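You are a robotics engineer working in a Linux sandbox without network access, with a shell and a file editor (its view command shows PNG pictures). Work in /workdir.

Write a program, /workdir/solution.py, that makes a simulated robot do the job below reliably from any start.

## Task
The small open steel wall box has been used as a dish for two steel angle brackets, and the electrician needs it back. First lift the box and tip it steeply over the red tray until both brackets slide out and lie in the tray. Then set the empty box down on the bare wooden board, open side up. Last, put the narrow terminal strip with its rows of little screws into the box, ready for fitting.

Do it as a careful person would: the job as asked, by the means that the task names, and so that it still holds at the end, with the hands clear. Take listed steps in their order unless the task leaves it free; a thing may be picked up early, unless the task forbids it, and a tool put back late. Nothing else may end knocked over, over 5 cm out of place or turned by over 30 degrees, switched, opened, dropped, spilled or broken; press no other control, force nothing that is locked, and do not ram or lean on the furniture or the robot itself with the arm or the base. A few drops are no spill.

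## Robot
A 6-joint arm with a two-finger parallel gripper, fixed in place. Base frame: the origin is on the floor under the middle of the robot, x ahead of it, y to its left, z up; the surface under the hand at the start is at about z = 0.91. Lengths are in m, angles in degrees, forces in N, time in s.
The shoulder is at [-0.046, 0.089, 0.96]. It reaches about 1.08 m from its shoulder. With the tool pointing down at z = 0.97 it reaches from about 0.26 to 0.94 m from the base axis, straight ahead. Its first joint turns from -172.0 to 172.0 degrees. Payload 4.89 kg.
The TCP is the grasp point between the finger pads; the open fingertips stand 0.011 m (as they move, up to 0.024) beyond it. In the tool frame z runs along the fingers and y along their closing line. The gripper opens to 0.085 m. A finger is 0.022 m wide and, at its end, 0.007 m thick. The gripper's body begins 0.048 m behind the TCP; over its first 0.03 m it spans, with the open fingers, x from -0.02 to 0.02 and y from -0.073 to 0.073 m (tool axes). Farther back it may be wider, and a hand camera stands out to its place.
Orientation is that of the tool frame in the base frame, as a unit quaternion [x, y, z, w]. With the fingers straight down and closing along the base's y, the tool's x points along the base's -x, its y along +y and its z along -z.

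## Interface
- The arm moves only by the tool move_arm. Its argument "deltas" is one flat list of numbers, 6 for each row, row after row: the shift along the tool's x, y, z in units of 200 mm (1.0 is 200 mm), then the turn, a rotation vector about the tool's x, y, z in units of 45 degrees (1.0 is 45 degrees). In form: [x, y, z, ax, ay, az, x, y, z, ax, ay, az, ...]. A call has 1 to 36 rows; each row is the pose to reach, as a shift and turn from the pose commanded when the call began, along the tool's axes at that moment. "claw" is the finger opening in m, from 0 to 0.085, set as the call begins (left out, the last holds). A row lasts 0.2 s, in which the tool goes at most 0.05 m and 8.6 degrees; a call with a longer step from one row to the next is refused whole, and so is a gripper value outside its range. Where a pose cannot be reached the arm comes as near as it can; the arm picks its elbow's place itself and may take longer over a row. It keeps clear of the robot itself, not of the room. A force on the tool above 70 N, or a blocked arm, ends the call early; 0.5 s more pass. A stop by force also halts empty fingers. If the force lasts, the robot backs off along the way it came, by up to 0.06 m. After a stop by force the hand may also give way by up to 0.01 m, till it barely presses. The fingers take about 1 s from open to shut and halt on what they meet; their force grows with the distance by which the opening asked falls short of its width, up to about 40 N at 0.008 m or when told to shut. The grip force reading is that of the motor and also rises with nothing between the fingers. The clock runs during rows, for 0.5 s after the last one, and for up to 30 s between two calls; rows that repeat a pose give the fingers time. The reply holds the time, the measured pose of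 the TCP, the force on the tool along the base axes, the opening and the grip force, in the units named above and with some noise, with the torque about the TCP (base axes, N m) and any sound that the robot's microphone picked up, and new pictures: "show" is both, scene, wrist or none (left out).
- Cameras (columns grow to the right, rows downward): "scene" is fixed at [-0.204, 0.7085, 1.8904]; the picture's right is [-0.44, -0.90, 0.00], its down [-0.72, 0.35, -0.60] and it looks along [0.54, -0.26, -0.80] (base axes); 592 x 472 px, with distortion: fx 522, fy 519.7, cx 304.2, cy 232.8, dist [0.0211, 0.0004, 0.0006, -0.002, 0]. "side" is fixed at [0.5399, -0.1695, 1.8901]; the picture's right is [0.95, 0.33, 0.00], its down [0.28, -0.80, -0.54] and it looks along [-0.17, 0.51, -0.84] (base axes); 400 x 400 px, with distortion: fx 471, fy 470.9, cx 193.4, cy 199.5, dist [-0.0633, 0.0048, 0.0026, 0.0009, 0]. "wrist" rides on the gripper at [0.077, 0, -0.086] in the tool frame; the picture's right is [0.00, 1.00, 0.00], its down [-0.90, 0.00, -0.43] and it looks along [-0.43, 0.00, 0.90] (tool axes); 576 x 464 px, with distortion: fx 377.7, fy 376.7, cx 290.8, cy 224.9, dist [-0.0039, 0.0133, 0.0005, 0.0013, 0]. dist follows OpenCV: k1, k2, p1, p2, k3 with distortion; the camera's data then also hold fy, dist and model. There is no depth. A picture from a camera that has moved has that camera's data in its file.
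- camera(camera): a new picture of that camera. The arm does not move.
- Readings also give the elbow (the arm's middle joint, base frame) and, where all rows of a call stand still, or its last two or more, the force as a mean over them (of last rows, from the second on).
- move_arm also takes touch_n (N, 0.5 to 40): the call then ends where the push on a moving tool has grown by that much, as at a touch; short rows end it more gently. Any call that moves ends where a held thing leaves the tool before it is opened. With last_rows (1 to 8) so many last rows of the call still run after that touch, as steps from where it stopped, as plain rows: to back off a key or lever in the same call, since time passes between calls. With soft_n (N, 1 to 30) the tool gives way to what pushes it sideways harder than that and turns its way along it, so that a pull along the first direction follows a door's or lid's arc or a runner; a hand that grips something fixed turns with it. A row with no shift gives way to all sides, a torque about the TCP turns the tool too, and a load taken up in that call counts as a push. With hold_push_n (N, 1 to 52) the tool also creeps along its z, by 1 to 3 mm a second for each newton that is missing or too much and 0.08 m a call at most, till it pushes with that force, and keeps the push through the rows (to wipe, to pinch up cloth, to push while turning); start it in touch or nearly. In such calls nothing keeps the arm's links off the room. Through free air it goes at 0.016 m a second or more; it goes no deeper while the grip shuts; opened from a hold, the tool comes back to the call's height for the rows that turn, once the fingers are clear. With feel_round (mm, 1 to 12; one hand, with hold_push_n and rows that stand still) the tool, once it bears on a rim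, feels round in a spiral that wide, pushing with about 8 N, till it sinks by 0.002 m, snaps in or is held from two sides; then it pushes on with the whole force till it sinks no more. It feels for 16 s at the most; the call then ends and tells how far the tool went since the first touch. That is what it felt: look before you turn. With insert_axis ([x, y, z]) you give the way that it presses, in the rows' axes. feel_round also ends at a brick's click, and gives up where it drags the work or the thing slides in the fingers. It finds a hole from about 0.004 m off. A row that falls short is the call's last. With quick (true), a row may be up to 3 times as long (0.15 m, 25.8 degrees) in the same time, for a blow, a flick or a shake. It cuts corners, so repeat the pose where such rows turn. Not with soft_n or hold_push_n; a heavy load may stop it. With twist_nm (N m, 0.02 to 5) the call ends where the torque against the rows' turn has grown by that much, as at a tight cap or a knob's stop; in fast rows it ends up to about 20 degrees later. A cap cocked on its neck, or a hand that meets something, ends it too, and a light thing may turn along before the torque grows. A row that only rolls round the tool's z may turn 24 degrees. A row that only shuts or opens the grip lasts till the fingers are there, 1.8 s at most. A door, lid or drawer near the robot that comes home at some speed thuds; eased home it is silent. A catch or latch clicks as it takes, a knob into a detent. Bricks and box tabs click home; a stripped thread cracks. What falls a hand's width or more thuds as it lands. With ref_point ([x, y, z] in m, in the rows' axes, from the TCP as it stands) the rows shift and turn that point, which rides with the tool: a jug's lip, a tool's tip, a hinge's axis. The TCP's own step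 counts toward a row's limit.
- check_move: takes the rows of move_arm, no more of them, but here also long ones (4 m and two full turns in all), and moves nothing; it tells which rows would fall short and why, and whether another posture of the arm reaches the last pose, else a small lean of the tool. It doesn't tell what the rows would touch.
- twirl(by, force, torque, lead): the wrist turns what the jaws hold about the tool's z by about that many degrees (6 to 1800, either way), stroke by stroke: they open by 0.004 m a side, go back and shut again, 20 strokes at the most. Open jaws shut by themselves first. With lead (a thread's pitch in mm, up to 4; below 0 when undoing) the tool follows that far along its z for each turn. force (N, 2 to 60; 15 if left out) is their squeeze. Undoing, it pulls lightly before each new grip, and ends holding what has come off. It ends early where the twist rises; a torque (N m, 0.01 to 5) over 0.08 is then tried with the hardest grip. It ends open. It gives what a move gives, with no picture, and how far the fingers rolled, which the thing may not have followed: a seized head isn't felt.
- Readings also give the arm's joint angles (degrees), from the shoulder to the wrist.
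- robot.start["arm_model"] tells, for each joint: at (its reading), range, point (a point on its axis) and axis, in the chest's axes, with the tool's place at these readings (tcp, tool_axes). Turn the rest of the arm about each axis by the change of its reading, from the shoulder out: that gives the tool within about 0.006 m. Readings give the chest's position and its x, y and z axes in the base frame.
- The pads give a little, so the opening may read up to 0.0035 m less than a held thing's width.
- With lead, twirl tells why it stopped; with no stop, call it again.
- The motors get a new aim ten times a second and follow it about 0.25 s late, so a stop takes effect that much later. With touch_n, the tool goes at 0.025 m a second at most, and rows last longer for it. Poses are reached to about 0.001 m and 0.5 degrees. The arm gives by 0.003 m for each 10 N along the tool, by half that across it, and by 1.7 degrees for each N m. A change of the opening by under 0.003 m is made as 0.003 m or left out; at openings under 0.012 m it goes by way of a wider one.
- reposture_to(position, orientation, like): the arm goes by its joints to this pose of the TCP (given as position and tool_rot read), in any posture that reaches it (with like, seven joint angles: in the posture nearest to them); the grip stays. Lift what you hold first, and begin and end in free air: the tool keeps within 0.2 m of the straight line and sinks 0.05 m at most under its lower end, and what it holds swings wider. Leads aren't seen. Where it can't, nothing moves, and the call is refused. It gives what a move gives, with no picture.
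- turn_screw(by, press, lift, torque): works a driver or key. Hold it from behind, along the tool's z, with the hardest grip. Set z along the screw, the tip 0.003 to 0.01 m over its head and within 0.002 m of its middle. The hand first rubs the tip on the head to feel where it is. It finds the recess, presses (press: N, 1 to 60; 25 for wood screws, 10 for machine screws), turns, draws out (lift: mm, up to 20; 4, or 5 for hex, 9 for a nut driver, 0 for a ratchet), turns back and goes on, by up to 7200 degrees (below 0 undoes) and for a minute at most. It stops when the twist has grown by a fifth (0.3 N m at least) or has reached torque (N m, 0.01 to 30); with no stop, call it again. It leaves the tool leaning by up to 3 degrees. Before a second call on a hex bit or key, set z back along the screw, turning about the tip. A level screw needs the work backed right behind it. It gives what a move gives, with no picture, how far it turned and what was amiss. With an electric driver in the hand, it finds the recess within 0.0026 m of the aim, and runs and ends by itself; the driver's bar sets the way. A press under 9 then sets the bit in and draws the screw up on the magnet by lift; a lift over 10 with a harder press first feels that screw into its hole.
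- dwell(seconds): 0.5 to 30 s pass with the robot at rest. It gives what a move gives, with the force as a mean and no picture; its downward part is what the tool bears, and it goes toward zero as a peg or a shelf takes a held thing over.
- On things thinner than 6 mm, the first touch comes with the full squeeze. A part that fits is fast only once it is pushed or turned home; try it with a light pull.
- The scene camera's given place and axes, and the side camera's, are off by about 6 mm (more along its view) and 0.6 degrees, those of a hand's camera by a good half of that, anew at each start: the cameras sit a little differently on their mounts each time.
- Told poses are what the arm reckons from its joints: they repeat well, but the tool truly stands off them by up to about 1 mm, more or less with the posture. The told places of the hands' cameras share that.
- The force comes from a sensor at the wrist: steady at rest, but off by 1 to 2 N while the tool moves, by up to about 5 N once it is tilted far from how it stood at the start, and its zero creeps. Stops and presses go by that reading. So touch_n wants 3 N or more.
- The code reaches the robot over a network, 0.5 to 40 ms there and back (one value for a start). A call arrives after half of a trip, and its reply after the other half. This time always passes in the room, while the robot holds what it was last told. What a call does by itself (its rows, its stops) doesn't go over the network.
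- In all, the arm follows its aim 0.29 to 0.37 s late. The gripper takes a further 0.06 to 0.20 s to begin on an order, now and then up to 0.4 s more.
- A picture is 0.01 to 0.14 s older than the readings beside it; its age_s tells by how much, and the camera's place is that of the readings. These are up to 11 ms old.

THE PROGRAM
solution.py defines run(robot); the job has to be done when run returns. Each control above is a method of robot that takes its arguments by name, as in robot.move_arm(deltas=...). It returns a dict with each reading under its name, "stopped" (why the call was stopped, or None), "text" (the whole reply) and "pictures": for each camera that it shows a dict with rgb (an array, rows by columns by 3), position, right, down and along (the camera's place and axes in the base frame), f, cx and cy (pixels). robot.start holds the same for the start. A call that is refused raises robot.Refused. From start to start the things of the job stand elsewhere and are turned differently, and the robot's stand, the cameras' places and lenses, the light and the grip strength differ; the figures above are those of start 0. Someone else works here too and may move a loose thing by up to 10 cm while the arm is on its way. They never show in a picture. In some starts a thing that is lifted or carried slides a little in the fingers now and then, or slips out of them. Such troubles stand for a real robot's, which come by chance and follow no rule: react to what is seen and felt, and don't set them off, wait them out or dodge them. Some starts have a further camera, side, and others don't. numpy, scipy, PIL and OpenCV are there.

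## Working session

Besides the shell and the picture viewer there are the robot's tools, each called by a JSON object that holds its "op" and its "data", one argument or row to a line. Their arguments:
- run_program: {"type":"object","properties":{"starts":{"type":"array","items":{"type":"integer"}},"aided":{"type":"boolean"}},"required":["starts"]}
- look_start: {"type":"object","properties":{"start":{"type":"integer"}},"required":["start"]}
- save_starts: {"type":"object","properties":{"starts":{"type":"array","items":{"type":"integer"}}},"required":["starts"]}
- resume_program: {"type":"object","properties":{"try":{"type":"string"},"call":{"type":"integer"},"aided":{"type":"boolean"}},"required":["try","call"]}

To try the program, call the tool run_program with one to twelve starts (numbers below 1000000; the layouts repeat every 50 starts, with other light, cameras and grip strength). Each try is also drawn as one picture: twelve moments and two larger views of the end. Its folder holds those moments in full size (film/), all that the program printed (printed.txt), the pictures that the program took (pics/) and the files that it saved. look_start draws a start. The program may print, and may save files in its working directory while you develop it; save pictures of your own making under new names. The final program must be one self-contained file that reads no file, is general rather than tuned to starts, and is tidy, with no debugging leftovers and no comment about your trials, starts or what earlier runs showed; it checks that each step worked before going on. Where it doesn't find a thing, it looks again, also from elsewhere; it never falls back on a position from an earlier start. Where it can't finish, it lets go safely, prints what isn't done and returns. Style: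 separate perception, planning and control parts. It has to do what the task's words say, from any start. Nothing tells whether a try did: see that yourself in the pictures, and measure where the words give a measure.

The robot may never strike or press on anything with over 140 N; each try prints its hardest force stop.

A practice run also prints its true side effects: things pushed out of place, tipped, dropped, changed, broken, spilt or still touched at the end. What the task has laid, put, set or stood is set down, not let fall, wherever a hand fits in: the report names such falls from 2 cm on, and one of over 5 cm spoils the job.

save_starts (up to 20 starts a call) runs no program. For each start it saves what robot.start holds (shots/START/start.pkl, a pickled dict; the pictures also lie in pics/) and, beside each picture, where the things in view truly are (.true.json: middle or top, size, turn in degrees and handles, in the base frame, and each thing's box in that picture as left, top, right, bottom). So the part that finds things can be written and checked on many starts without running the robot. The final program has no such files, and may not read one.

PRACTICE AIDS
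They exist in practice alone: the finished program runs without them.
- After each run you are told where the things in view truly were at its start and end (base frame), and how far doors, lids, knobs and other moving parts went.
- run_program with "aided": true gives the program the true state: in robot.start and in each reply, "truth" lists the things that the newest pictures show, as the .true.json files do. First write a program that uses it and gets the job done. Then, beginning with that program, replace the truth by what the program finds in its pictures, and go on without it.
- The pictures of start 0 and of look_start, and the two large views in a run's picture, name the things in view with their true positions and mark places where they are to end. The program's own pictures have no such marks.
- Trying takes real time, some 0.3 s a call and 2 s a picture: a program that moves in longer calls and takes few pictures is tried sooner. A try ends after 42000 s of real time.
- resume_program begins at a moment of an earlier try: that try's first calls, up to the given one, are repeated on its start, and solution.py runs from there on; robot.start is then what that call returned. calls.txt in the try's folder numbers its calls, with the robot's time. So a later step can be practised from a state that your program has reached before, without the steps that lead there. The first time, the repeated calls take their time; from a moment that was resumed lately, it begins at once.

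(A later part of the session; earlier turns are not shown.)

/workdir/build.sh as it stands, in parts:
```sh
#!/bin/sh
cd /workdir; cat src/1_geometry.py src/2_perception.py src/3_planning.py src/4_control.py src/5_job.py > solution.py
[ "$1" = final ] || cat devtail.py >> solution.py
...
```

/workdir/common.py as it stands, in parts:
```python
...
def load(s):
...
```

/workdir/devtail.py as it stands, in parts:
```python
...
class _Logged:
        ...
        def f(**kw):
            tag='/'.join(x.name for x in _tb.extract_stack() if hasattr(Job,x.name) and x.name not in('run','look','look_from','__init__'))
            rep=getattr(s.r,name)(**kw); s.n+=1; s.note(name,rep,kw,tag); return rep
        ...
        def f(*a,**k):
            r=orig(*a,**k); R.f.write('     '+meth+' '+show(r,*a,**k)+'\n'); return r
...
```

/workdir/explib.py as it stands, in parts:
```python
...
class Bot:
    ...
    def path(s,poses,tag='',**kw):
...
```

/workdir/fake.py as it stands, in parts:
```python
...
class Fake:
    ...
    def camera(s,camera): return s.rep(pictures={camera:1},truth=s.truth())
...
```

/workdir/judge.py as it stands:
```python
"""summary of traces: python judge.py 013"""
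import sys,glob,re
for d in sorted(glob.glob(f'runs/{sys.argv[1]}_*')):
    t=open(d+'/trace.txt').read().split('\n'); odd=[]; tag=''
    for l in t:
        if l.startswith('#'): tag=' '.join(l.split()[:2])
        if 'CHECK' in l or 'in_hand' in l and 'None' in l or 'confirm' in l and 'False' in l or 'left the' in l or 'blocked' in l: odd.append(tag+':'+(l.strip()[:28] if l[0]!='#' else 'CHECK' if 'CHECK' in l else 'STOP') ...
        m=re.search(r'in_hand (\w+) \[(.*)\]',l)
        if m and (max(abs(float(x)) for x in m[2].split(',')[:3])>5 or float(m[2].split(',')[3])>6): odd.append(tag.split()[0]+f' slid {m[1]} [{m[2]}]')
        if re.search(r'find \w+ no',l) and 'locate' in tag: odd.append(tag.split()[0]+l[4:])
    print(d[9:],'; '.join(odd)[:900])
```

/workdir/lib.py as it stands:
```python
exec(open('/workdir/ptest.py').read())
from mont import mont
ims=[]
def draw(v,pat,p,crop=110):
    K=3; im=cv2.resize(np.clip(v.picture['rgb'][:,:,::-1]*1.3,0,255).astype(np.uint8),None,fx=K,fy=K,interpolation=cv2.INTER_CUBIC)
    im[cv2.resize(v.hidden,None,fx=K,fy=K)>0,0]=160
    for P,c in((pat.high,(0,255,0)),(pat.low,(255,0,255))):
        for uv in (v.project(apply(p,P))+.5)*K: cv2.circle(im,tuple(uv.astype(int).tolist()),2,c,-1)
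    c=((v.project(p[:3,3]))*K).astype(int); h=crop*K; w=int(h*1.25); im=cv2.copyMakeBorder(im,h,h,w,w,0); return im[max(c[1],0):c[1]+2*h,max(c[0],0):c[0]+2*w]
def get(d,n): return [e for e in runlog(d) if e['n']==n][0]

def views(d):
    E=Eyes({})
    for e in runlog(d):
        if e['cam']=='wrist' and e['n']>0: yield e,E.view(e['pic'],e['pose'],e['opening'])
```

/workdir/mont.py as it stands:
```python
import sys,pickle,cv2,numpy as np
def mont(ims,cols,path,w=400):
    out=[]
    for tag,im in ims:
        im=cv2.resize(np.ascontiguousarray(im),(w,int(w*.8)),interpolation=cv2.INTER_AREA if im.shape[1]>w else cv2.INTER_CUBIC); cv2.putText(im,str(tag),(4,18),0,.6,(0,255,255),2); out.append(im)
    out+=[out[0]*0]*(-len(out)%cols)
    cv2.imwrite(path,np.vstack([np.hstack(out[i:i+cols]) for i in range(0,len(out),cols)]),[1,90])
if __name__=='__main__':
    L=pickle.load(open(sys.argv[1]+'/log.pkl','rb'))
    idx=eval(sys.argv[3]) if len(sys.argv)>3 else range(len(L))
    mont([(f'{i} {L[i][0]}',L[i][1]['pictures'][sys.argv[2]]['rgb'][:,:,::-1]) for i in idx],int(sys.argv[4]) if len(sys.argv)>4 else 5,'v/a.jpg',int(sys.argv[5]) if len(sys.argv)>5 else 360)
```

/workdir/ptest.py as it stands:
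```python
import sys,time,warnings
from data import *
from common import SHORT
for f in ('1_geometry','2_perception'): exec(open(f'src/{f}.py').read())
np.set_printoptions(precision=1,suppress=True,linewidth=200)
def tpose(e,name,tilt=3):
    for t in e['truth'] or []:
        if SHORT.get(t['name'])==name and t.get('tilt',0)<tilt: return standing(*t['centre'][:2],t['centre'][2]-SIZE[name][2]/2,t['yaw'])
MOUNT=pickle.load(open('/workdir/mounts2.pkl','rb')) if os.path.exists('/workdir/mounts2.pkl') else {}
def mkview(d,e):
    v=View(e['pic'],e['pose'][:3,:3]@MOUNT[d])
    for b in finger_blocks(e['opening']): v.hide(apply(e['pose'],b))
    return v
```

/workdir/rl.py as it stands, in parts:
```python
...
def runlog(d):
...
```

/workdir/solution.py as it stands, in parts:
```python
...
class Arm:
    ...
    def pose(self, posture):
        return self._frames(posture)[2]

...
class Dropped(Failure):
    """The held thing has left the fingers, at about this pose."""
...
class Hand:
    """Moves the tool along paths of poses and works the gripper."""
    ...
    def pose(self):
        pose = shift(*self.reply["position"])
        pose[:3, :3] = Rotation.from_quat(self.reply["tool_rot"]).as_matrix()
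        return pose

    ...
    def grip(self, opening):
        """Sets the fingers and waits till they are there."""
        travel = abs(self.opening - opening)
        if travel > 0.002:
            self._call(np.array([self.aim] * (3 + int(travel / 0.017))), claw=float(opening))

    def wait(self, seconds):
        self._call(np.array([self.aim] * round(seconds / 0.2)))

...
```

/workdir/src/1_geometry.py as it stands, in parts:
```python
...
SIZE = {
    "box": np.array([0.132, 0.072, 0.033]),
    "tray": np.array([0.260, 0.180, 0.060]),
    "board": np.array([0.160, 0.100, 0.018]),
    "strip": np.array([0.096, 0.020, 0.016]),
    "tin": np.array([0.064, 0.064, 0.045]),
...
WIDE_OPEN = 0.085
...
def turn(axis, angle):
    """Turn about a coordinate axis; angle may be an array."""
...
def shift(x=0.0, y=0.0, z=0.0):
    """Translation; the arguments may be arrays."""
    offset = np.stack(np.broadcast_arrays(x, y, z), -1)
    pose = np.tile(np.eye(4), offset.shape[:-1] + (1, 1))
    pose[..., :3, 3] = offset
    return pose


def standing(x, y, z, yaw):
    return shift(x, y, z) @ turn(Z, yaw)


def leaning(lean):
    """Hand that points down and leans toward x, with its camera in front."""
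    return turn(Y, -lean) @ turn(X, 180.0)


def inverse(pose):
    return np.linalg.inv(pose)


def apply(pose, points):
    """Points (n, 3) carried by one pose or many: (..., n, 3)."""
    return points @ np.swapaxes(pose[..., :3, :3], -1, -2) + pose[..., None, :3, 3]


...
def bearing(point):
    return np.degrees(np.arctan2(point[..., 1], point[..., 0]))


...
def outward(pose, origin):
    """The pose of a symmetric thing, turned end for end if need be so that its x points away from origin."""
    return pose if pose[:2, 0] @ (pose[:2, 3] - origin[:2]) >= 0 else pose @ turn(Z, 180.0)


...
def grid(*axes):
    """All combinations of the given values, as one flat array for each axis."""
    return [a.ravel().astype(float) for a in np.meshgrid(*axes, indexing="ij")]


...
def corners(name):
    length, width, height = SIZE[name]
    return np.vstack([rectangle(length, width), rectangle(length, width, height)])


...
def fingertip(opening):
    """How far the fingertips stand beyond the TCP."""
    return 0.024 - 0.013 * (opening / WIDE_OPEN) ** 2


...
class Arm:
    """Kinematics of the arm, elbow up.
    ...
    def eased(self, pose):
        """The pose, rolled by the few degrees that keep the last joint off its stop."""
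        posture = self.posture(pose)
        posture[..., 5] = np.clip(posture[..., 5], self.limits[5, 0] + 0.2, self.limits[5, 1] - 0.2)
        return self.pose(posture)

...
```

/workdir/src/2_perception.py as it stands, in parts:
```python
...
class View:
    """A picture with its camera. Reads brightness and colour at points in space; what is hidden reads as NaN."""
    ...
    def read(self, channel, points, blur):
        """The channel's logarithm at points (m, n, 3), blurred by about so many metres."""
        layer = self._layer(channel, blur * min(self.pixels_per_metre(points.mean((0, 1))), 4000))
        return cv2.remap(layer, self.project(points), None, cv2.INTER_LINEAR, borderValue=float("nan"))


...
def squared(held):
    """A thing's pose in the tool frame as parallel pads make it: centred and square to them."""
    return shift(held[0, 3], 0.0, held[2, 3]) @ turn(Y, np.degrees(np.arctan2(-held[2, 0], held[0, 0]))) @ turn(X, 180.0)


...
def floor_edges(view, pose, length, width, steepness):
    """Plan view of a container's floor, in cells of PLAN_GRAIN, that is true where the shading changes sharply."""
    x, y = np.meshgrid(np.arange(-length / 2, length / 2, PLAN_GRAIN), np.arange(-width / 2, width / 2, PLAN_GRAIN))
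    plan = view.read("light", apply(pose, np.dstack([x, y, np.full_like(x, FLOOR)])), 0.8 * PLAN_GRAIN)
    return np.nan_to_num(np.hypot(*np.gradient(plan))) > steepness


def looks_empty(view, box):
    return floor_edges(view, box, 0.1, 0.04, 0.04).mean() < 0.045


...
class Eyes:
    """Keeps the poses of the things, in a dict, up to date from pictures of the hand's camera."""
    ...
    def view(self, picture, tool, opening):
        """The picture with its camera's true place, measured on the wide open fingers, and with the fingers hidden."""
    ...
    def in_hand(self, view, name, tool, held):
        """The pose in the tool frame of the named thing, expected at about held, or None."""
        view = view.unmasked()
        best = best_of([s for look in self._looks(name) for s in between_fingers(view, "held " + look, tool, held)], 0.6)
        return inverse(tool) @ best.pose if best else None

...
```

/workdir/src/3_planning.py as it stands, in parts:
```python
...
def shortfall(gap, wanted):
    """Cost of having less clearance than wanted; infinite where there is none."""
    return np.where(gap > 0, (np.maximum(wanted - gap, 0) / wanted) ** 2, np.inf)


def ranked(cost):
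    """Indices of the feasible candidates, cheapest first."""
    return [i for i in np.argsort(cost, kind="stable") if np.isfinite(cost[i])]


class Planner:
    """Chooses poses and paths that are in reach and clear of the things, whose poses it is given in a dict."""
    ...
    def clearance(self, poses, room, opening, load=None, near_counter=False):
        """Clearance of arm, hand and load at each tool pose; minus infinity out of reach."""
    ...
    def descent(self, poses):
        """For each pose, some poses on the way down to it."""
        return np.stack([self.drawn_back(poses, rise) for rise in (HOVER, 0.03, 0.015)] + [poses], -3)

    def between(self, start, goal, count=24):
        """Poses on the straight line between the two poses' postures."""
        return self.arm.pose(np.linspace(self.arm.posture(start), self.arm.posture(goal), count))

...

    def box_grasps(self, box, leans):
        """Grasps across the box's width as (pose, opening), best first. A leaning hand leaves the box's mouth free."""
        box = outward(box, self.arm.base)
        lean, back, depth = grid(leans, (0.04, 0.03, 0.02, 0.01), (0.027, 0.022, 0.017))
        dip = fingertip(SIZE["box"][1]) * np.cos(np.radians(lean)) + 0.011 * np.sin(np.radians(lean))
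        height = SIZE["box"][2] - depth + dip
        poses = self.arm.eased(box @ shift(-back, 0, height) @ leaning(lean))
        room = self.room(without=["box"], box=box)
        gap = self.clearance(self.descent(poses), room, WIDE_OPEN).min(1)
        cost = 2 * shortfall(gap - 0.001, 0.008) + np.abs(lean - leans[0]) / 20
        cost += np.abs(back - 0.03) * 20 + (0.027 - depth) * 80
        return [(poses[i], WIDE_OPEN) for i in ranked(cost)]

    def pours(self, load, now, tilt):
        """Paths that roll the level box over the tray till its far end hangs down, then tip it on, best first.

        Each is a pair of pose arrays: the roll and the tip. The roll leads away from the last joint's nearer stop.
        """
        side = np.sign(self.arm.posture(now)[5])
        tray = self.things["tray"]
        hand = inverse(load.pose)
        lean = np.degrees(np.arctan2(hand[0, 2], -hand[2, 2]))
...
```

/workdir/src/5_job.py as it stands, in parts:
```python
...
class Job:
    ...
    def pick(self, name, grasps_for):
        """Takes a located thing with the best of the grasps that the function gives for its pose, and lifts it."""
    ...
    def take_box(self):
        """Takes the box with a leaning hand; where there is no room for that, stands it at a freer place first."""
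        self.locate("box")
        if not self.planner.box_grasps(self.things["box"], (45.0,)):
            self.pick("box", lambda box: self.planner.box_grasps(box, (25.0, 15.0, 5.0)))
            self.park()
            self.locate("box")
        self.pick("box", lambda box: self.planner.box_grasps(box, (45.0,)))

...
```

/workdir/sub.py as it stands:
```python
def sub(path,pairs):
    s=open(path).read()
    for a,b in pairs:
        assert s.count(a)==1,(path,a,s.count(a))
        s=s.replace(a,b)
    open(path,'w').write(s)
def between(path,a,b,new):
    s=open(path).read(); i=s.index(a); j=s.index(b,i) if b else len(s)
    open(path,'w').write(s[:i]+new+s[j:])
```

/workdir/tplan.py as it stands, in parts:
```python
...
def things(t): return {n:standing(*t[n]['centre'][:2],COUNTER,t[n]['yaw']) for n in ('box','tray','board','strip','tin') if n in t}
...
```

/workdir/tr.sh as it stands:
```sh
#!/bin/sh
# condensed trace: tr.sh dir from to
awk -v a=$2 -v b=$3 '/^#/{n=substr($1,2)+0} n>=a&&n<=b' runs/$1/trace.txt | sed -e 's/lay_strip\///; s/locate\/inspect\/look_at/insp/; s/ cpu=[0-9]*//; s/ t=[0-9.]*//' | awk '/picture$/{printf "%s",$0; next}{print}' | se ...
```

```bash
cd /workdir && grep -H "left the" runs/024*/trace.txt | sed -e 's/runs\///; s/\/trace.txt//; s/cpu=[0-9]* //; s/F=.*//' | cut -c1-140; python judge.py 024 | cut -c1-420; ./tr.sh 024_start177 36 90 | grep -v "insp/go\|insp p=" | cut -c1-130
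```

```text
024_start12:#34 empty_box/take_box/pick/close_on t=44.3 p=[0.5033, 0.4865, 1.0041] op=0.0392 
024_start153:#60 lay_strip/put/carry/go t=111.2 p=[0.6828, 0.5593, 1.0487] op=0.0 
024_start173:#22 empty_box/take_box/pick/close_on t=29.1 p=[0.4313, 0.5591, 1.0038] op=0.0632 
024_start173:#41 empty_box/carry/go t=52.8 p=[0.4149, 0.6144, 1.0366] op=0.0044 
024_start177:#43 stand_box/put/carry/go t=84.6 p=[0.6657, 0.6938, 1.0386] op=0.004 
024_start177:#56 stand_box/locate/inspect/look_at/go t=102.7 p=[0.5154, 0.737, 1.1253] op=0.0343 
024_start177:#69 stand_box/locate/inspect/look_at/go t=120.5 p=[0.5144, 0.737, 1.1259] op=0.0525 
start12 #34 empty_box/take_box/pick/close_on:STOP; #63 slid box [11.2, 0.8, -1.7, 1.0]; #69 stand_box/put/carry:confirm board False; #82 lay_strip/pick:confirm strip False
start153 #40 stand_box/put/carry:confirm board False; #60 lay_strip/put/carry/go:STOP; #75 slid strip [1.3, 5.0, -5.6, 9.6]
start170 #45 stand_box/put/carry:confirm board False; #65 slid strip [0.1, -0.5, -7.6, 1.1]
start171 #31 slid box [15.0, 0.2, -4.4, 0.7]
start172 #37 slid box [0.5, -0.9, -5.8, 4.5]; #41 stand_box/put/carry:confirm board False
start173 #22 empty_box/take_box/pick/close_on:STOP; #41 empty_box/carry/go:STOP; #73 slid box [7.7, 0.4, 0.2, 2.6]; #73 stand_box/put/carry:confirm board False; #76 stand_box/put/carry:confirm board False
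start174 #37 slid box [0.4, 1.0, -4.7, 6.8]; #41 slid box [8.9, 0.5, -5.7, 1.7]; #58 lay_strip/pick:confirm strip False
start175 #40 stand_box/put/carry:confirm board False; #55 lay_strip/pick/close_on/is_in_reach:in_hand strip None
start176 #46 stand_box/put/carry:confirm board False
start177 #43 stand_box/put/carry/go:STOP; #56 stand_box/locate/inspect/look_at/go:STOP; #69 stand_box/locate/inspect/look_at/go:STOP; #86 stand_box/put/carry:confirm board False
start178 #76 stand_box/put/carry:confirm board False
start179 #49 stand_box/put/carry:confirm board False
#36 empty_box p=[0.2248, 0.8374, 1.0818] op=0.0719 F=[-0.2, 0.0, -2.8] 
#37 empty_box p=[0.2739, 0.8072, 1.0121] op=0.0719 F=[-1.9, -0.9, -3.4] 
#38 empty_box picture in_hand box [-0.2, 0.3, -0.1, 0.1]
#41 stand_box/insp picture in_hand box [1.5, -0.8, -1.6, 0.0]
 find board [0.7532 0.6814 0.91 ] yaw 32.1 tilt 0.0
#43 stand_box/put/carry/go p=[0.6657, 0.6938, 1.0386] op=0.004 F=[-1.7, -0.6, -1.4] stopped in row 7: the held thing left the tool
#47 stand_box/take_box/insp picture find box [0.6354 0.7347 0.91 ] yaw 30.8 tilt 0.0
#49 stand_box/take_box/pick/go p=[0.6259, 0.7295, 0.9844] op=0.0851 F=[-1.2, -0.4, -1.6] 
#50 stand_box/take_box/pick picture find box [0.6359 0.7345 0.91 ] yaw 30.9 tilt 0.0
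 recheck box [0.6359 0.7345 0.91 ] yaw 30.9 tilt 0.0
#51 stand_box/take_box/pick/close_on p=[0.628, 0.7298, 0.9344] op=0.0851 F=[-1.8, -1.0, -0.7] {'touch_n': 4.0} 
#52 stand_box/take_box/pick/close_on/is_in_reach picture in_hand box [-0.4, 0.1, -0.3, 0.3]
#53 stand_box/take_box/pick/close_on p=[0.628, 0.7298, 0.9345] op=0.0719 F=[-0.6, -0.7, -0.1] {'claw': 0.0} 
#54 stand_box/take_box/pick/close_on p=[0.6278, 0.7294, 1.0031] op=0.0719 F=[-1.0, -0.4, -3.5] 
#60 stand_box/take_box/insp picture find box [0.5505 0.7469 0.91 ] yaw 42.2 tilt 0.0
#62 stand_box/take_box/pick/go p=[0.5286, 0.7268, 0.9842] op=0.0851 F=[-1.3, -0.8, -1.5] 
#63 stand_box/take_box/pick picture find box [0.5512 0.7464 0.91 ] yaw 42.2 tilt 0.0
 recheck box [0.5512 0.7464 0.91 ] yaw 42.2 tilt 0.0
#64 stand_box/take_box/pick/close_on p=[0.5286, 0.7262, 0.9339] op=0.0851 F=[-1.2, -0.8, -1.9] {'touch_n': 4.0} 
#65 stand_box/take_box/pick/close_on/is_in_reach picture in_hand box [-0.9, 0.0, -0.1, 0.8]
#66 stand_box/take_box/pick/close_on p=[0.5286, 0.7261, 0.9341] op=0.0719 F=[-0.8, -0.3, -1.0] {'claw': 0.0} 
#67 stand_box/take_box/pick/close_on p=[0.5289, 0.7264, 1.0037] op=0.0719 F=[-1.1, -0.6, -3.6] 
#73 stand_box/take_box/insp picture find box [0.5204 0.7334 0.91 ] yaw 11.9 tilt 0.0
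#75 stand_box/take_box/pick/go p=[0.4912, 0.7273, 0.9848] op=0.0851 F=[-1.6, -0.6, -0.7] 
#76 stand_box/take_box/pick picture find box [0.5207 0.7331 0.91 ] yaw 11.9 tilt 0.0
 recheck box [0.5207 0.7331 0.91 ] yaw 11.9 tilt 0.0
#77 stand_box/take_box/pick/close_on p=[0.4914, 0.7269, 0.9335] op=0.0851 F=[-1.6, -0.5, -0.8] {'touch_n': 4.0} 
#78 stand_box/take_box/pick/close_on/is_in_reach picture in_hand box [-0.5, -0.1, -0.1, 0.2]
#79 stand_box/take_box/pick/close_on p=[0.4913, 0.7269, 0.9336] op=0.0719 F=[-1.4, -0.5, 0.4] {'claw': 0.0} 
#80 stand_box/take_box/pick/close_on p=[0.4916, 0.7267, 1.0044] op=0.0719 F=[-1.4, -0.9, -2.6] 
#83 stand_box/insp picture in_hand box [1.4, -1.3, -2.0, 0.9]
 find board [0.7526 0.6816 0.91 ] yaw 31.8 tilt 0.0
#85 stand_box/put/carry/go p=[0.7247, 0.6669, 1.0032] op=0.0719 F=[-1.9, 0.5, -2.5] 
#86 stand_box/put/carry picture in_hand box [-0.3, -0.1, -1.3, 3.3]
 find board no
 confirm board False
#87 stand_box/put p=[0.7249, 0.6688, 0.9563] op=0.0719 F=[-1.1, -0.3, -1.4] {'touch_n': 4.0} stopped in row 20: the force on the t
#88 stand_box/put/let_go p=[0.7248, 0.6678, 0.9562] op=0.0851 F=[-1.2, 0.0, -1.3] {'claw': 0.085} 
#89 stand_box/put p=[0.7245, 0.668, 1.0038] op=0.0851 F=[-1.8, -0.8, -2.0] 
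```

```bash
cd /workdir && cat > droptail3.py <<'E'

_run=run
def run(robot):
    rng=np.random.default_rng(SEED+int(abs(robot.start['position'][0])*1e4)+int(robot.start['pictures']['wrist']['f']*100)); left=[3]
    call=Hand._call
    def dropping(H,rows,**o):
        import traceback
        names=[f.name for f in traceback.extract_stack()]
        if H.load and H.load.name=='box' and left[0] and 'go' in names and not o and len(rows)>2 and rng.random()<.6:
            left[0]-=1; k=rng.integers(1,len(rows)); call(H,rows[:k]); load,H.load=H.load,None; at=H.pose@load.pose
            H.grip(.085); H.wait(.6)
            T=H.robot.camera(camera='scene')['truth']+H.robot.camera(camera='wrist')['truth']
            print('from',at[:3,3].round(2),[n for n in names if n in('empty_box','stand_box','locate','carry','park')],[(t['centre'],t.get('tilt')) for t in T if 'box' in t['name']][:1])
            raise Dropped('box',at)
        return call(H,rows,**o)
    Hand._call=dropping
    _run(robot)
E
(cat src/[1-5]*.py devtail.py; echo SEED=0; cat droptail3.py) > solution.py; ./tr.sh 024_start178 14 50 | grep -v "insp/go\|insp p=\|rough no" | cut -c1-170 | head -30
```

```text
#15 survey/go p=[0.3987, -0.4385, 1.2003] op=0.0852 F=[1.0, -1.4, 0.5] 
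#16 survey picture find tin rough [ 0.244 -0.6329 0.91 ] yaw 135.0 tilt 0.0
 find box rough [ 0.2786 -0.4013 0.91 ] yaw 134.9 tilt 0.0
 find strip rough [ 0.1732 -0.5583 0.91 ] yaw 1.2 tilt 0.0
#19 empty_box/insp picture find board [ 0.625 -0.5809 0.91 ] yaw 24.9 tilt 0.0
#22 empty_box/insp picture find tray [ 0.4601 -0.2389 0.91 ] yaw 145.5 tilt 0.0
#25 empty_box/take_box/insp picture find box [ 0.2774 -0.4008 0.91 ] yaw 134.9 tilt 0.0
#27 empty_box/take_box/pick/go p=[0.2705, -0.3932, 0.985] op=0.0852 F=[0.5, -0.8, 0.7] 
#28 empty_box/take_box/pick picture find box [ 0.2777 -0.4006 0.91 ] yaw 135.1 tilt 0.0
 recheck box [ 0.2777 -0.4006 0.91 ] yaw 135.1 tilt 0.0
#29 empty_box/take_box/pick/close_on p=[0.2705, -0.3944, 0.9346] op=0.0852 F=[0.5, -0.8, 0.9] {'touch_n': 4.0} 
#30 empty_box/take_box/pick/close_on/is_in_reach picture in_hand box [0.5, -0.6, -1.2, 1.1]
#31 empty_box/take_box/pick/close_on p=[0.2703, -0.3942, 0.9345] op=0.072 F=[0.8, -2.2, 2.8] {'claw': 0.0} 
#32 empty_box/take_box/pick/close_on p=[0.2707, -0.3937, 1.0031] op=0.072 F=[0.5, -1.4, -1.7] 
#34 empty_box/carry/go p=[0.4706, -0.2395, 1.0129] op=0.072 F=[-0.6, 0.8, -1.0] 
#35 empty_box/carry picture in_hand box [0.2, -0.4, -1.5, 0.5]
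 find tray no
 confirm tray True
#36 empty_box p=[0.4859, -0.2434, 1.0636] op=0.072 F=[-1.1, 0.4, -1.0] 
#37 empty_box p=[0.4718, -0.2408, 1.0485] op=0.072 F=[-1.3, 1.1, -0.8] 
#38 empty_box p=[0.4718, -0.2408, 1.0485] op=0.072 F=[-1.5, 1.1, -0.4] 
#39 empty_box p=[0.4708, -0.2399, 1.0129] op=0.072 F=[-1.2, 0.9, -0.8] 
#40 empty_box picture in_hand box [0.1, -0.8, -0.1, 0.4]
#42 park/put/carry/go p=[0.271, -0.4089, 0.9867] op=0.072 F=[0.5, -0.5, -0.7] 
#43 park/put/carry picture in_hand box [1.6, 0.1, -1.1, 0.7]
#44 park/put p=[0.2712, -0.4086, 0.9345] op=0.072 F=[0.3, -0.7, 0.9] {'touch_n': 4.0} stopped in row 20: the force on the tool changed by as much 
#45 park/put/let_go p=[0.2712, -0.4086, 0.9345] op=0.0852 F=[0.8, -1.4, 0.6] {'claw': 0.085} 
#46 park/put p=[0.2704, -0.4079, 0.9865] op=0.0852 F=[0.6, -1.1, -0.1] 
#49 empty_box/insp picture find board [ 0.6252 -0.5814 0.91 ] yaw 25.2 tilt 0.0
```

{"op": "run_program", "data": {
  "starts": [68,69,70,71,72,73],
  "aided": true
}}

```text
start 68: the program ran to its end; ended at 94 s after 81 calls; force stops 0; side effects: back box2 was dropped, not set down; picture: runs/025_start68/film.png
truly, at the start (base frame, m): double back box middle [0.496, -0.253, 0.926], turned -45.0 degrees; odds tray middle [0.742, -0.265, 0.94], turned -53.0 degrees; angle bracket middle [0.475, -0.232, 0.934], turned -45.0 degrees; angle bracket middle [0.518, -0.274, 0.934], turned -45.0 degrees; bare skirting sample middle [0.654, -0.541, 0.919], turned 149.0 degrees; terminal strip middle [0.404, -0.565, 0.918], turned -132.0 degrees
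truly, at the end (base frame, m): double back box middle [0.716, -0.284, 0.932], turned -64.0 degrees; odds tray middle [0.741, -0.265, 0.94], turned -53.0 degrees; angle bracket middle [0.69, -0.226, 0.934], turned -130.0 degrees; angle bracket middle [0.729, -0.253, 0.934], turned -60.0 degrees; bare skirting sample middle [0.654, -0.541, 0.919], turned 149.0 degrees; terminal strip middle [0.404, -0.565, 0.918], turned -132.0 degrees; tin of flux middle [0.461, -0.486, 0.932], turned -45.0 degrees
truly, parts that move: far middle drawer slides from 0 (shut) to 420 (open) mm: 0 at the start, 0 to 0 on the way, 0 at the end
from [ 0.68 -0.32  1.1 ] ['stand_box', 'locate'] [([0.716, -0.284, 0.932], 2)]
Setback while trying to stand the box on the board: the box slipped out of the fingers.
Setback while trying to stand the box on the board: there is no room for the hand at the box.
Setback while trying to stand the box on the board: there is no room for the hand at the box.
Setback while trying to stand the box on the board: there is no room for the hand at the box.
Setback while trying to stand the box on the board: there is no room for the hand at the box.
Setback while trying to stand the box on the board: there is no room for the hand at the box.
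Setback while trying to stand the box on the board: there is no room for the hand at the box.
Setback while trying to stand the box on the board: there is no room for the hand at the box.
Setback while trying to stand the box on the board: there is no room for the hand at the box.
Setback while trying to stand the box on the board: there is no room for the hand at the box.
Setback while trying to stand the box on the board: there is no room for the hand at the box.
Not done: stand the box on the board; lay the strip in the box; make sure of the brackets in the tray

start 69: the program ran to its end; ended at 500 s after 437 calls; force stops 0; side effects: back box2 was dropped, not set down; picture: runs/025_start69/film.png
truly, at the start (base frame, m): double back box middle [0.435, 0.597, 0.926], turned 45.0 degrees; odds tray middle [0.398, 0.892, 0.94], turned -27.0 degrees; angle bracket middle [0.414, 0.576, 0.934], turned 45.0 degrees; angle bracket middle [0.456, 0.619, 0.934], turned 45.0 degrees; bare skirting sample middle [0.813, 0.642, 0.919], turned -126.0 degrees; terminal strip middle [0.55, 0.517, 0.918], turned -47.0 degrees
truly, at the end (base frame, m): double back box middle [0.416, 0.72, 0.958], turned 54.0 degrees; odds tray middle [0.399, 0.894, 0.94], turned -26.0 degrees; angle bracket middle [0.401, 0.68, 0.943], turned -123.0 degrees; angle bracket middle [0.393, 0.689, 0.943], turned 55.0 degrees; bare skirting sample middle [0.813, 0.642, 0.919], turned -126.0 degrees; terminal strip middle [0.55, 0.517, 0.918], turned -47.0 degrees
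truly, parts that move: oven mode dial turns from 0 (shut) to 270 (open) degrees: 0 at the start, 0 to 0 on the way, 0 at the end; oven temperature dial turns from 0 (shut) to 260 (open) degrees: 0 at the start, 0 to 0 on the way, 0 at the end
from [0.43 0.74 1.01] ['empty_box', 'carry'] [([0.416, 0.72, 0.958], 31)]
Setback while trying to tip the brackets into the tray: the box slipped out of the fingers.
Setback while trying to tip the brackets into the tray: the box is nowhere to be seen.
Setback while trying to tip the brackets into the tray: the box is nowhere to be seen.
Setback while trying to tip the brackets into the tray: the box is nowhere to be seen.
Not done: tip the brackets into the tray; stand the box on the board; lay the strip in the box; make sure of the brackets in the tray

start 70: the program ran to its end; ended at 205 s after 174 calls; force stops 0; side effects: back box2 was dropped, not set down; picture: runs/025_start70/film.png
truly, at the start (base frame, m): double back box middle [0.518, -0.232, 0.926], turned -45.0 degrees; odds tray middle [0.716, -0.091, 0.94], turned 82.0 degrees; angle bracket middle [0.496, -0.211, 0.934], turned -45.0 degrees; angle bracket middle [0.539, -0.253, 0.934], turned -45.0 degrees; bare skirting sample middle [0.733, -0.509, 0.919], turned -101.0 degrees; terminal strip middle [0.389, -0.252, 0.918], turned 104.0 degrees
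truly, at the end (base frame, m): double back box middle [0.694, -0.054, 0.93], turned -74.0 degrees; odds tray middle [0.716, -0.091, 0.94], turned 82.0 degrees; angle bracket middle [0.706, -0.052, 0.938], turned -74.0 degrees; angle bracket middle [0.717, -0.091, 0.938], turned -74.0 degrees; bare skirting sample middle [0.733, -0.509, 0.919], turned -101.0 degrees; terminal strip middle [0.389, -0.252, 0.918], turned 104.0 degrees
from [ 0.68 -0.09  1.01] ['empty_box', 'carry'] [([0.713, -0.086, 0.93], 0)]
Setback while trying to tip the brackets into the tray: the box slipped out of the fingers.
from [ 0.54 -0.1   1.04] ['empty_box', 'park', 'carry'] [([0.541, -0.101, 0.926], 0)]
Setback while trying to tip the brackets into the tray: the box slipped out of the fingers.
from [ 0.67 -0.08  1.01] ['empty_box', 'carry'] [([0.694, -0.054, 0.93], 0)]
Setback while trying to tip the brackets into the tray: the box slipped out of the fingers.
Setback while trying to tip the brackets into the tray: there is no room for the hand at the box.
Setback while trying to tip the brackets into the tray: there is no room for the hand at the box.
Setback while trying to tip the brackets into the tray: there is no room for the hand at the box.
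Setback while trying to tip the brackets into the tray: there is no room for the hand at the box.
Setback while trying to tip the brackets into the tray: there is no room for the hand at the box.
Setback while trying to tip the brackets into the tray: there is no room for the hand at the box.
Setback while trying to tip the brackets into the tray: there is no room for the hand at the box.
Setback while trying to tip the brackets into the tray: there is no room for the hand at the box.
Setback while trying to tip the brackets into the tray: there is no room for the hand at the box.
Not done: tip the brackets into the tray; stand the box on the board; lay the strip in the box; make sure of the brackets in the tray

start 71: the program ran to its end; ended at 238 s after 156 calls; force stops 0; side effects: back box2 was dropped, not set down; picture: runs/025_start71/film.png
truly, at the start (base frame, m): double back box middle [0.458, 0.501, 0.926], turned 45.0 degrees; odds tray middle [0.337, 0.778, 0.94], turned -17.0 degrees; angle bracket middle [0.437, 0.479, 0.934], turned 45.0 degrees; angle bracket middle [0.48, 0.522, 0.934], turned 45.0 degrees; bare skirting sample middle [0.829, 0.599, 0.919], turned -100.0 degrees; terminal strip middle [0.593, 0.327, 0.918], turned 80.0 degrees
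truly, at the end (base frame, m): double back box middle [0.829, 0.6, 0.944], turned 79.0 degrees; odds tray middle [0.337, 0.774, 0.94], turned -18.0 degrees; angle bracket middle [0.432, 0.757, 0.934], turned 167.0 degrees; angle bracket middle [0.369, 0.787, 0.934], turned 137.0 degrees; bare skirting sample middle [0.829, 0.599, 0.919], turned -100.0 degrees; terminal strip middle [0.829, 0.601, 0.94], turned 79.0 degrees; far top drawer middle [0.533, 0.651, 0.759], slid to 0.0 (shut 0.0, open 0.42)
truly, parts that move: far top drawer slides from 0 (shut) to 420 (open) mm: 0 at the start, 0 to 0 on the way, 0 at the end; far middle drawer slides from 0 (shut) to 420 (open) mm: 0 at the start, 0 to 0 on the way, 0 at the end; oven mode dial turns from 0 (shut) to 270 (open) degrees: 0 at the start, 0 to 0 on the way, 0 at the end
from [0.34 0.76 1.02] ['empty_box', 'carry'] [([0.345, 0.761, 0.93], 0)]
Setback while trying to tip the brackets into the tray: the box slipped out of the fingers.
from [0.34 0.76 1.07] ['stand_box', 'locate'] [([0.341, 0.763, 0.932], 2)]
Setback while trying to stand the box on the board: the box slipped out of the fingers.
from [0.34 0.76 1.04] ['stand_box', 'park', 'carry'] [([0.34, 0.762, 0.932], 2)]
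Setback while trying to stand the box on the board: the box slipped out of the fingers.

start 72: the program ran to its end; ended at 218 s after 149 calls; force stops 0; side effects: none; picture: runs/025_start72/film.png
truly, at the start (base frame, m): double back box middle [0.556, 0.598, 0.926], turned 45.0 degrees; odds tray middle [0.371, 0.766, 0.94], turned -174.0 degrees; angle bracket middle [0.535, 0.577, 0.934], turned 45.0 degrees; angle bracket middle [0.577, 0.619, 0.934], turned 45.0 degrees; bare skirting sample middle [0.737, 0.762, 0.919], turned -39.0 degrees; terminal strip middle [0.646, 0.335, 0.918], turned -3.0 degrees
truly, at the end (base frame, m): double back box middle [0.727, 0.749, 0.944], turned -6.0 degrees; odds tray middle [0.371, 0.767, 0.94], turned -173.0 degrees; angle bracket middle [0.337, 0.776, 0.934], turned 68.0 degrees; angle bracket middle [0.318, 0.758, 0.916], turned 70.0 degrees; bare skirting sample middle [0.737, 0.762, 0.919], turned -39.0 degrees; terminal strip middle [0.723, 0.748, 0.94], turned 0.0 degrees
truly, parts that move: far top drawer slides from 0 (shut) to 420 (open) mm: 0 at the start, 0 to 0 on the way, 0 at the end; far middle drawer slides from 0 (shut) to 420 (open) mm: 0 at the start, 0 to 0 on the way, 0 at the end; oven mode dial turns from 0 (shut) to 270 (open) degrees: 0 at the start, 0 to 0 on the way, 0 at the end
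from [0.49 0.66 1.01] ['empty_box', 'carry'] [([0.508, 0.636, 0.926], 0)]
Setback while trying to tip the brackets into the tray: the box slipped out of the fingers.
from [0.51 0.64 1.01] ['empty_box', 'carry'] [([0.511, 0.629, 0.926], 0)]
Setback while trying to tip the brackets into the tray: the box slipped out of the fingers.
from [0.51 0.63 1.01] ['empty_box', 'carry'] [([0.509, 0.618, 0.926], 0)]
Setback while trying to tip the brackets into the tray: the box slipped out of the fingers.

start 73: the program ran to its end; ended at 245 s after 182 calls; force stops 0; side effects: back box2 was dropped, not set down; picture: runs/025_start73/film.png
truly, at the start (base frame, m): double back box middle [0.451, 0.581, 0.926], turned 45.0 degrees; odds tray middle [0.366, 0.762, 0.94], turned 50.0 degrees; angle bracket middle [0.43, 0.56, 0.934], turned 45.0 degrees; angle bracket middle [0.472, 0.602, 0.934], turned 45.0 degrees; bare skirting sample middle [0.69, 0.774, 0.919], turned -141.0 degrees; terminal strip middle [0.714, 0.457, 0.918], turned -175.0 degrees
truly, at the end (base frame, m): double back box middle [0.689, 0.771, 0.944], turned 32.0 degrees; odds tray middle [0.366, 0.761, 0.94], turned 51.0 degrees; angle bracket middle [0.36, 0.654, 0.934], turned 118.0 degrees; angle bracket middle [0.353, 0.677, 0.934], turned -9.0 degrees; bare skirting sample middle [0.69, 0.774, 0.919], turned -141.0 degrees; terminal strip middle [0.689, 0.77, 0.94], turned -148.0 degrees; far top drawer middle [0.533, 0.651, 0.759], slid to 0.0 (shut 0.0, open 0.42)
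truly, parts that move: far top drawer slides from 0 (shut) to 420 (open) mm: 0 at the start, 0 to 0 on the way, 0 at the end; far middle drawer slides from 0 (shut) to 420 (open) mm: 0 at the start, 0 to 0 on the way, 0 at the end
from [0.37 0.74 1.09] ['stand_box', 'locate'] [([0.363, 0.747, 0.932], 1)]
Setback while trying to stand the box on the board: the box slipped out of the fingers.
from [0.36 0.75 1.01] ['stand_box', 'park', 'carry'] [([0.345, 0.748, 0.932], 1)]
Setback while trying to stand the box on the board: the box slipped out of the fingers.
from [0.38 0.74 1.09] ['stand_box', 'locate'] [([0.377, 0.749, 0.932], 1)]
Setback while trying to stand the box on the board: the box slipped out of the fingers.
```

```bash
cd /workdir && for s in 68 69 70; do grep -n -A8 "claw': 0.085}" runs/025_start$s/trace.txt | grep -m40 "picture" | tail -12 | cut -c1-70 | awk '{printf "%s ", $1}'; echo; done; python - <<'E'
exec(open('/workdir/lib.py').read())
def first(d,after,k=1):
    L=[e for e in runlog(d) if e['cam']=='wrist']
    drops=[e['n'] for e in runlog(d) if e['cam']=='scene' and e['n']>0]
    return [e for e in L if e['n']>drops[after]+1 and 'take_box' in e['tag']][:k]
S=[e for e in runlog('runs/024_start178') if e['n'] in(40,43) and e['cam']=='wrist']+first('runs/025_start68',0)+first('runs/025_start69',0,2)+first('runs/025_start70',2)
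print([e['n'] for e in S])
mont([(f"{e['n']} {e['tag']}",e['pic']['rgb'][:,:,::-1]) for e in S],3,'v/a.jpg',560)
E
```

```text
63-#48 64-#49 66-#52 69-#55 
56-#40 57-#41 59-#44 62-#47 
64-#46 65-#47 67-#50 70-#53 87-#68 88-#69 90-#72 93-#75 110-#90 111-#91 113-#94 116-#97 
[40, 43, 52, 50, 53, 100]
```

View /workdir/v/a.jpg

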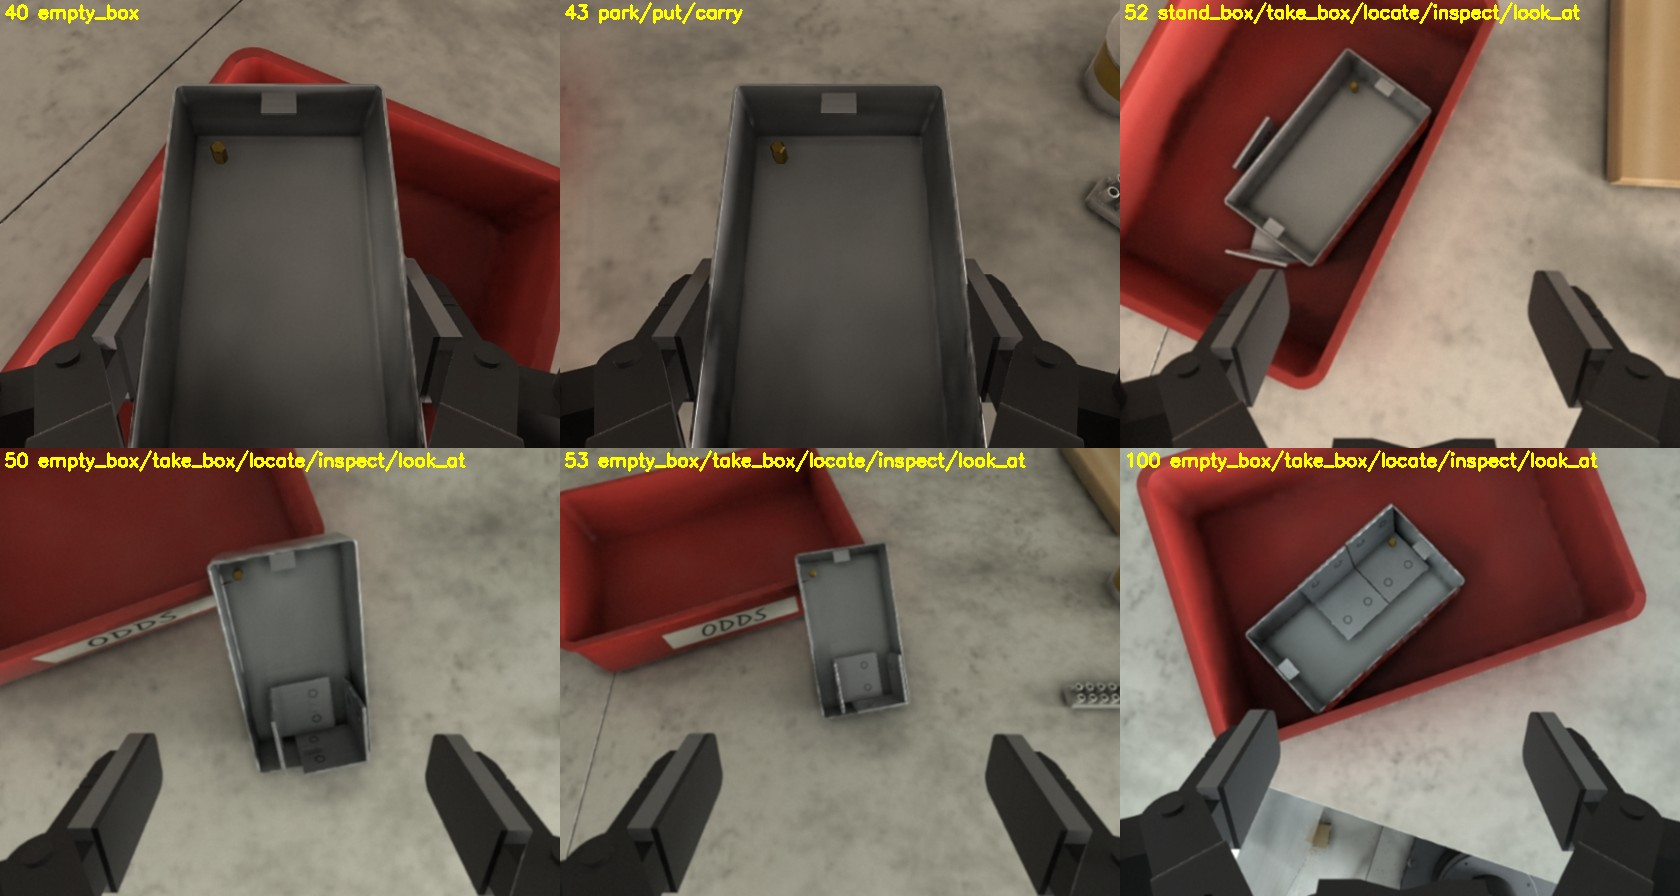

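```bash
cd /workdir && cat > mkheld.py <<'E'
"""cache the held-box pictures with their fitted pose"""
exec(open('lib.py').read())
D=[]
for d in sorted(glob.glob('runs/0*')):
    if d<'runs/014' or not os.path.exists(d+'/trace.txt') or len(glob.glob(d+'/pics/*.png'))<14: continue
    E=Eyes({}); cnt=collections.Counter(); poured=False
    for e in runlog(d):
        if e['cam']!='wrist' or e['n']==0: continue
        if e['opening']>.084 and len(E.mount_errors)<3: E.view(e['pic'],e['pose'],e['opening'])
        if e['tag']=='empty_box': poured=True
        kind='empty' if e['tag']=='empty_box' else 'full' if e['tag'] in('empty_box/carry','empty_box/hold_over_tray') and not poured else None
        if not kind or cnt[kind]>=1 or not .07<e['opening']<.076: continue
        cnt[kind]+=1; v=E.view(e['pic'],e['pose'],e['opening']); dip=fingertip(.072)*.7071+.011*.7071
        h=E.in_hand(v,'box',e['pose'],inverse(shift(-.03,0,.006+dip)@leaning(45.)))
        if h is None: print('no fit',d); continue
        D.append(dict(run=d[5:],n=e['n'],kind=kind,file=e['file'],pic={k:v for k,v in e['pic'].items() if k!='rgb'},position=v.position,box=e['pose']@squared(h),raw=e['pose']@h))
pickle.dump(D,open('heldset.pkl','wb'))
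E
time python mkheld.py; cat > t33.py <<'E'
exec(open('lib.py').read())
D=pickle.load(open('heldset.pkl','rb'))
for x in D: x['v']=View(dict(x['pic'],rgb=cv2.imread(x['file'])[:,:,::-1].copy()),x['position']-x['pic']['position'])
for L,W,S in ((.1,.04,.04),(.1,.03,.04),(.1,.04,.06),(.1,.03,.06),(.09,.03,.05),(.1,.04,.08)):
    r={k:sorted((round(float(floor_edges(x['v'],x['box'],L,W,S).mean()),3),x['run'][4:]) for x in D if x['kind']==k) for k in('empty','full')}
    print(L,W,S,len(r['empty']),r['empty'][-4:],len(r['full']),r['full'][:3])
E
python t33.py
```

```text
0.1 0.04 0.04 49 [(0.008, 'start172'), (0.011, 'start166'), (0.017, 'start57'), (0.048, 'start178')] 49 [(0.25, 'start57'), (0.282, 'start173'), (0.284, 'start163')]
0.1 0.03 0.04 49 [(0.008, 'start57'), (0.008, 'start72'), (0.012, 'start166'), (0.04, 'start178')] 49 [(0.21, 'start170'), (0.21, 'start177'), (0.213, 'start153')]
0.1 0.04 0.06 49 [(0.0, 'start73'), (0.0, 'start74'), (0.0, 'start75'), (0.0, 'start75')] 49 [(0.123, 'start57'), (0.129, 'start63'), (0.13, 'start170')]
0.1 0.03 0.06 49 [(0.0, 'start73'), (0.0, 'start74'), (0.0, 'start75'), (0.0, 'start75')] 49 [(0.086, 'start63'), (0.093, 'start20'), (0.102, 'start170')]
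0.09 0.03 0.05 49 [(0.0, 'start73'), (0.0, 'start74'), (0.0, 'start75'), (0.0, 'start75')] 49 [(0.119, 'start63'), (0.121, 'start153'), (0.122, 'start153')]
0.1 0.04 0.08 49 [(0.0, 'start73'), (0.0, 'start74'), (0.0, 'start75'), (0.0, 'start75')] 49 [(0.048, 'start57'), (0.062, 'start63'), (0.066, 'start157')]
real	1m18.402s
user	1m12.243s
sys	0m6.584s
```

```bash
cd /workdir && cat > /tmp/e.py <<'E'
from sub import *
sub('src/2_perception.py',[('''floor_edges(view, box, 0.1, 0.04, 0.04).mean() < 0.045''','''floor_edges(view, box, 0.1, 0.04, 0.055).mean() < 0.025''')])
between('src/3_planning.py','    def box_grasps','    def pours','''    def box_grasps(self, box, any_hold=False):
        """Grasps across the box's width as (pose, opening), best first.

        A leaning hand near one end leaves the box's mouth free for tipping. any_hold only has to lift it.
        """
        box = outward(box, self.arm.base)
        if any_hold:
            lean, back, depth = grid(np.arange(-25, 66, 10), np.arange(-4, 5) * 0.0125, (0.027, 0.022, 0.017, 0.012))
        else:
            lean, back, depth = grid((45,), (0.04, 0.03, 0.02, 0.01), (0.027, 0.022, 0.017))
        dip = fingertip(SIZE["box"][1]) * np.cos(np.radians(lean)) + 0.011 * np.abs(np.sin(np.radians(lean)))
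        height = SIZE["box"][2] - depth + dip
        poses = self.arm.eased(box @ shift(-back, 0, height) @ leaning(lean))
        room = self.room(without=["box"], box=box)
        gap = self.clearance(self.descent(poses), room, WIDE_OPEN).min(1)
        cost = 2 * shortfall(gap - 0.001, 0.008) + np.abs(lean - 25) / 40 + np.abs(back - 0.03) * 20 + (0.027 - depth) * 80
        return [(poses[i], WIDE_OPEN) for i in ranked(cost)]

''')
sub('src/5_job.py',[
('''        if not self.planner.box_grasps(self.things["box"], (45.0,)):
            self.pick("box", lambda box: self.planner.box_grasps(box, (25.0, 15.0, 5.0)))''','''        if not self.planner.box_grasps(self.things["box"]):
            self.pick("box", lambda box: self.planner.box_grasps(box, any_hold=True))'''),
('''lambda box: self.planner.box_grasps(box, (45.0,)))''','''self.planner.box_grasps)'''),
])
E
PYTHONPATH=. python /tmp/e.py; sed -i 's/((.1,.04,.04),.*):/((.1,.04,.055),):/' t33.py; python t33.py; cat > t34.py <<'E'
import numpy as np, json, time
for f in ('1_geometry','2_perception','3_planning'): exec(open(f'src/{f}.py').read())
np.set_printoptions(precision=3,suppress=True,linewidth=200)
rng=np.random.default_rng(0)
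for d,T in (('025_start68',dict(board=standing(.654,-.541,.91,149),tray=standing(.741,-.265,.91,-53),box=standing(.716,-.284,.913,-64),tin=standing(.461,-.486,.91,-45))),
 ('025_start70',dict(board=standing(.733,-.509,.91,-101),tray=standing(.716,-.091,.91,82),box=standing(.694,-.054,.913,-74),tin=standing(.461,-.486,.91,-45))),
 ('025_start69',dict(board=standing(.813,.642,.91,-126),tray=standing(.399,.894,.91,-26),box=standing(.416,.72,.958,54)@turn(Y,-31)@shift(z=-.0165),tin=standing(.72,.5,.91,45)))):
    arm=Arm(json.load(open(f'runs/{d}/log.json'))[0]['rep']); P=Planner(arm,T); t=time.time()
    G=P.box_grasps(T['box'],True); print(d,len(P.box_grasps(T['box'])),len(G),round(time.time()-t,2),[(inverse(T['box'])@g)[:3,2:].T.ravel() for g,_ in G[:1]])
    res=[]
    while len(res)<40:
        b=standing(*(T['tray'][:2,3]+rng.uniform(-.08,.08,2)),.913,bearing(T['tray'][:3,3]-arm.base)+rng.uniform(-40,40))
        if np.all(np.abs(apply(inverse(T['tray'])@b,corners('box'))[:,:2])<(.118,.078)): res.append(len(P.box_grasps(b,True))>0)
    print('  in tray',np.mean(res))
E
python t34.py
```

```text
0.1 0.04 0.055 49 [(0.0, 'start75'), (0.0, 'start75'), (0.001, 'start168'), (0.001, 'start68')] 49 [(0.159, 'start57'), (0.167, 'start163'), (0.169, 'start20')]
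025_start68 0 9 0.16 [array([ 0.259, -0.   , -0.966, -0.05 , -0.   ,  0.033])]
  in tray 0.85
025_start70 0 52 0.15 [array([ 0.259, -0.   , -0.966,  0.025,  0.   ,  0.038])]
  in tray 0.925
025_start69 0 236 0.16 [array([ 0.423, -0.   , -0.906, -0.025, -0.   ,  0.024])]
  in tray 0.875
```

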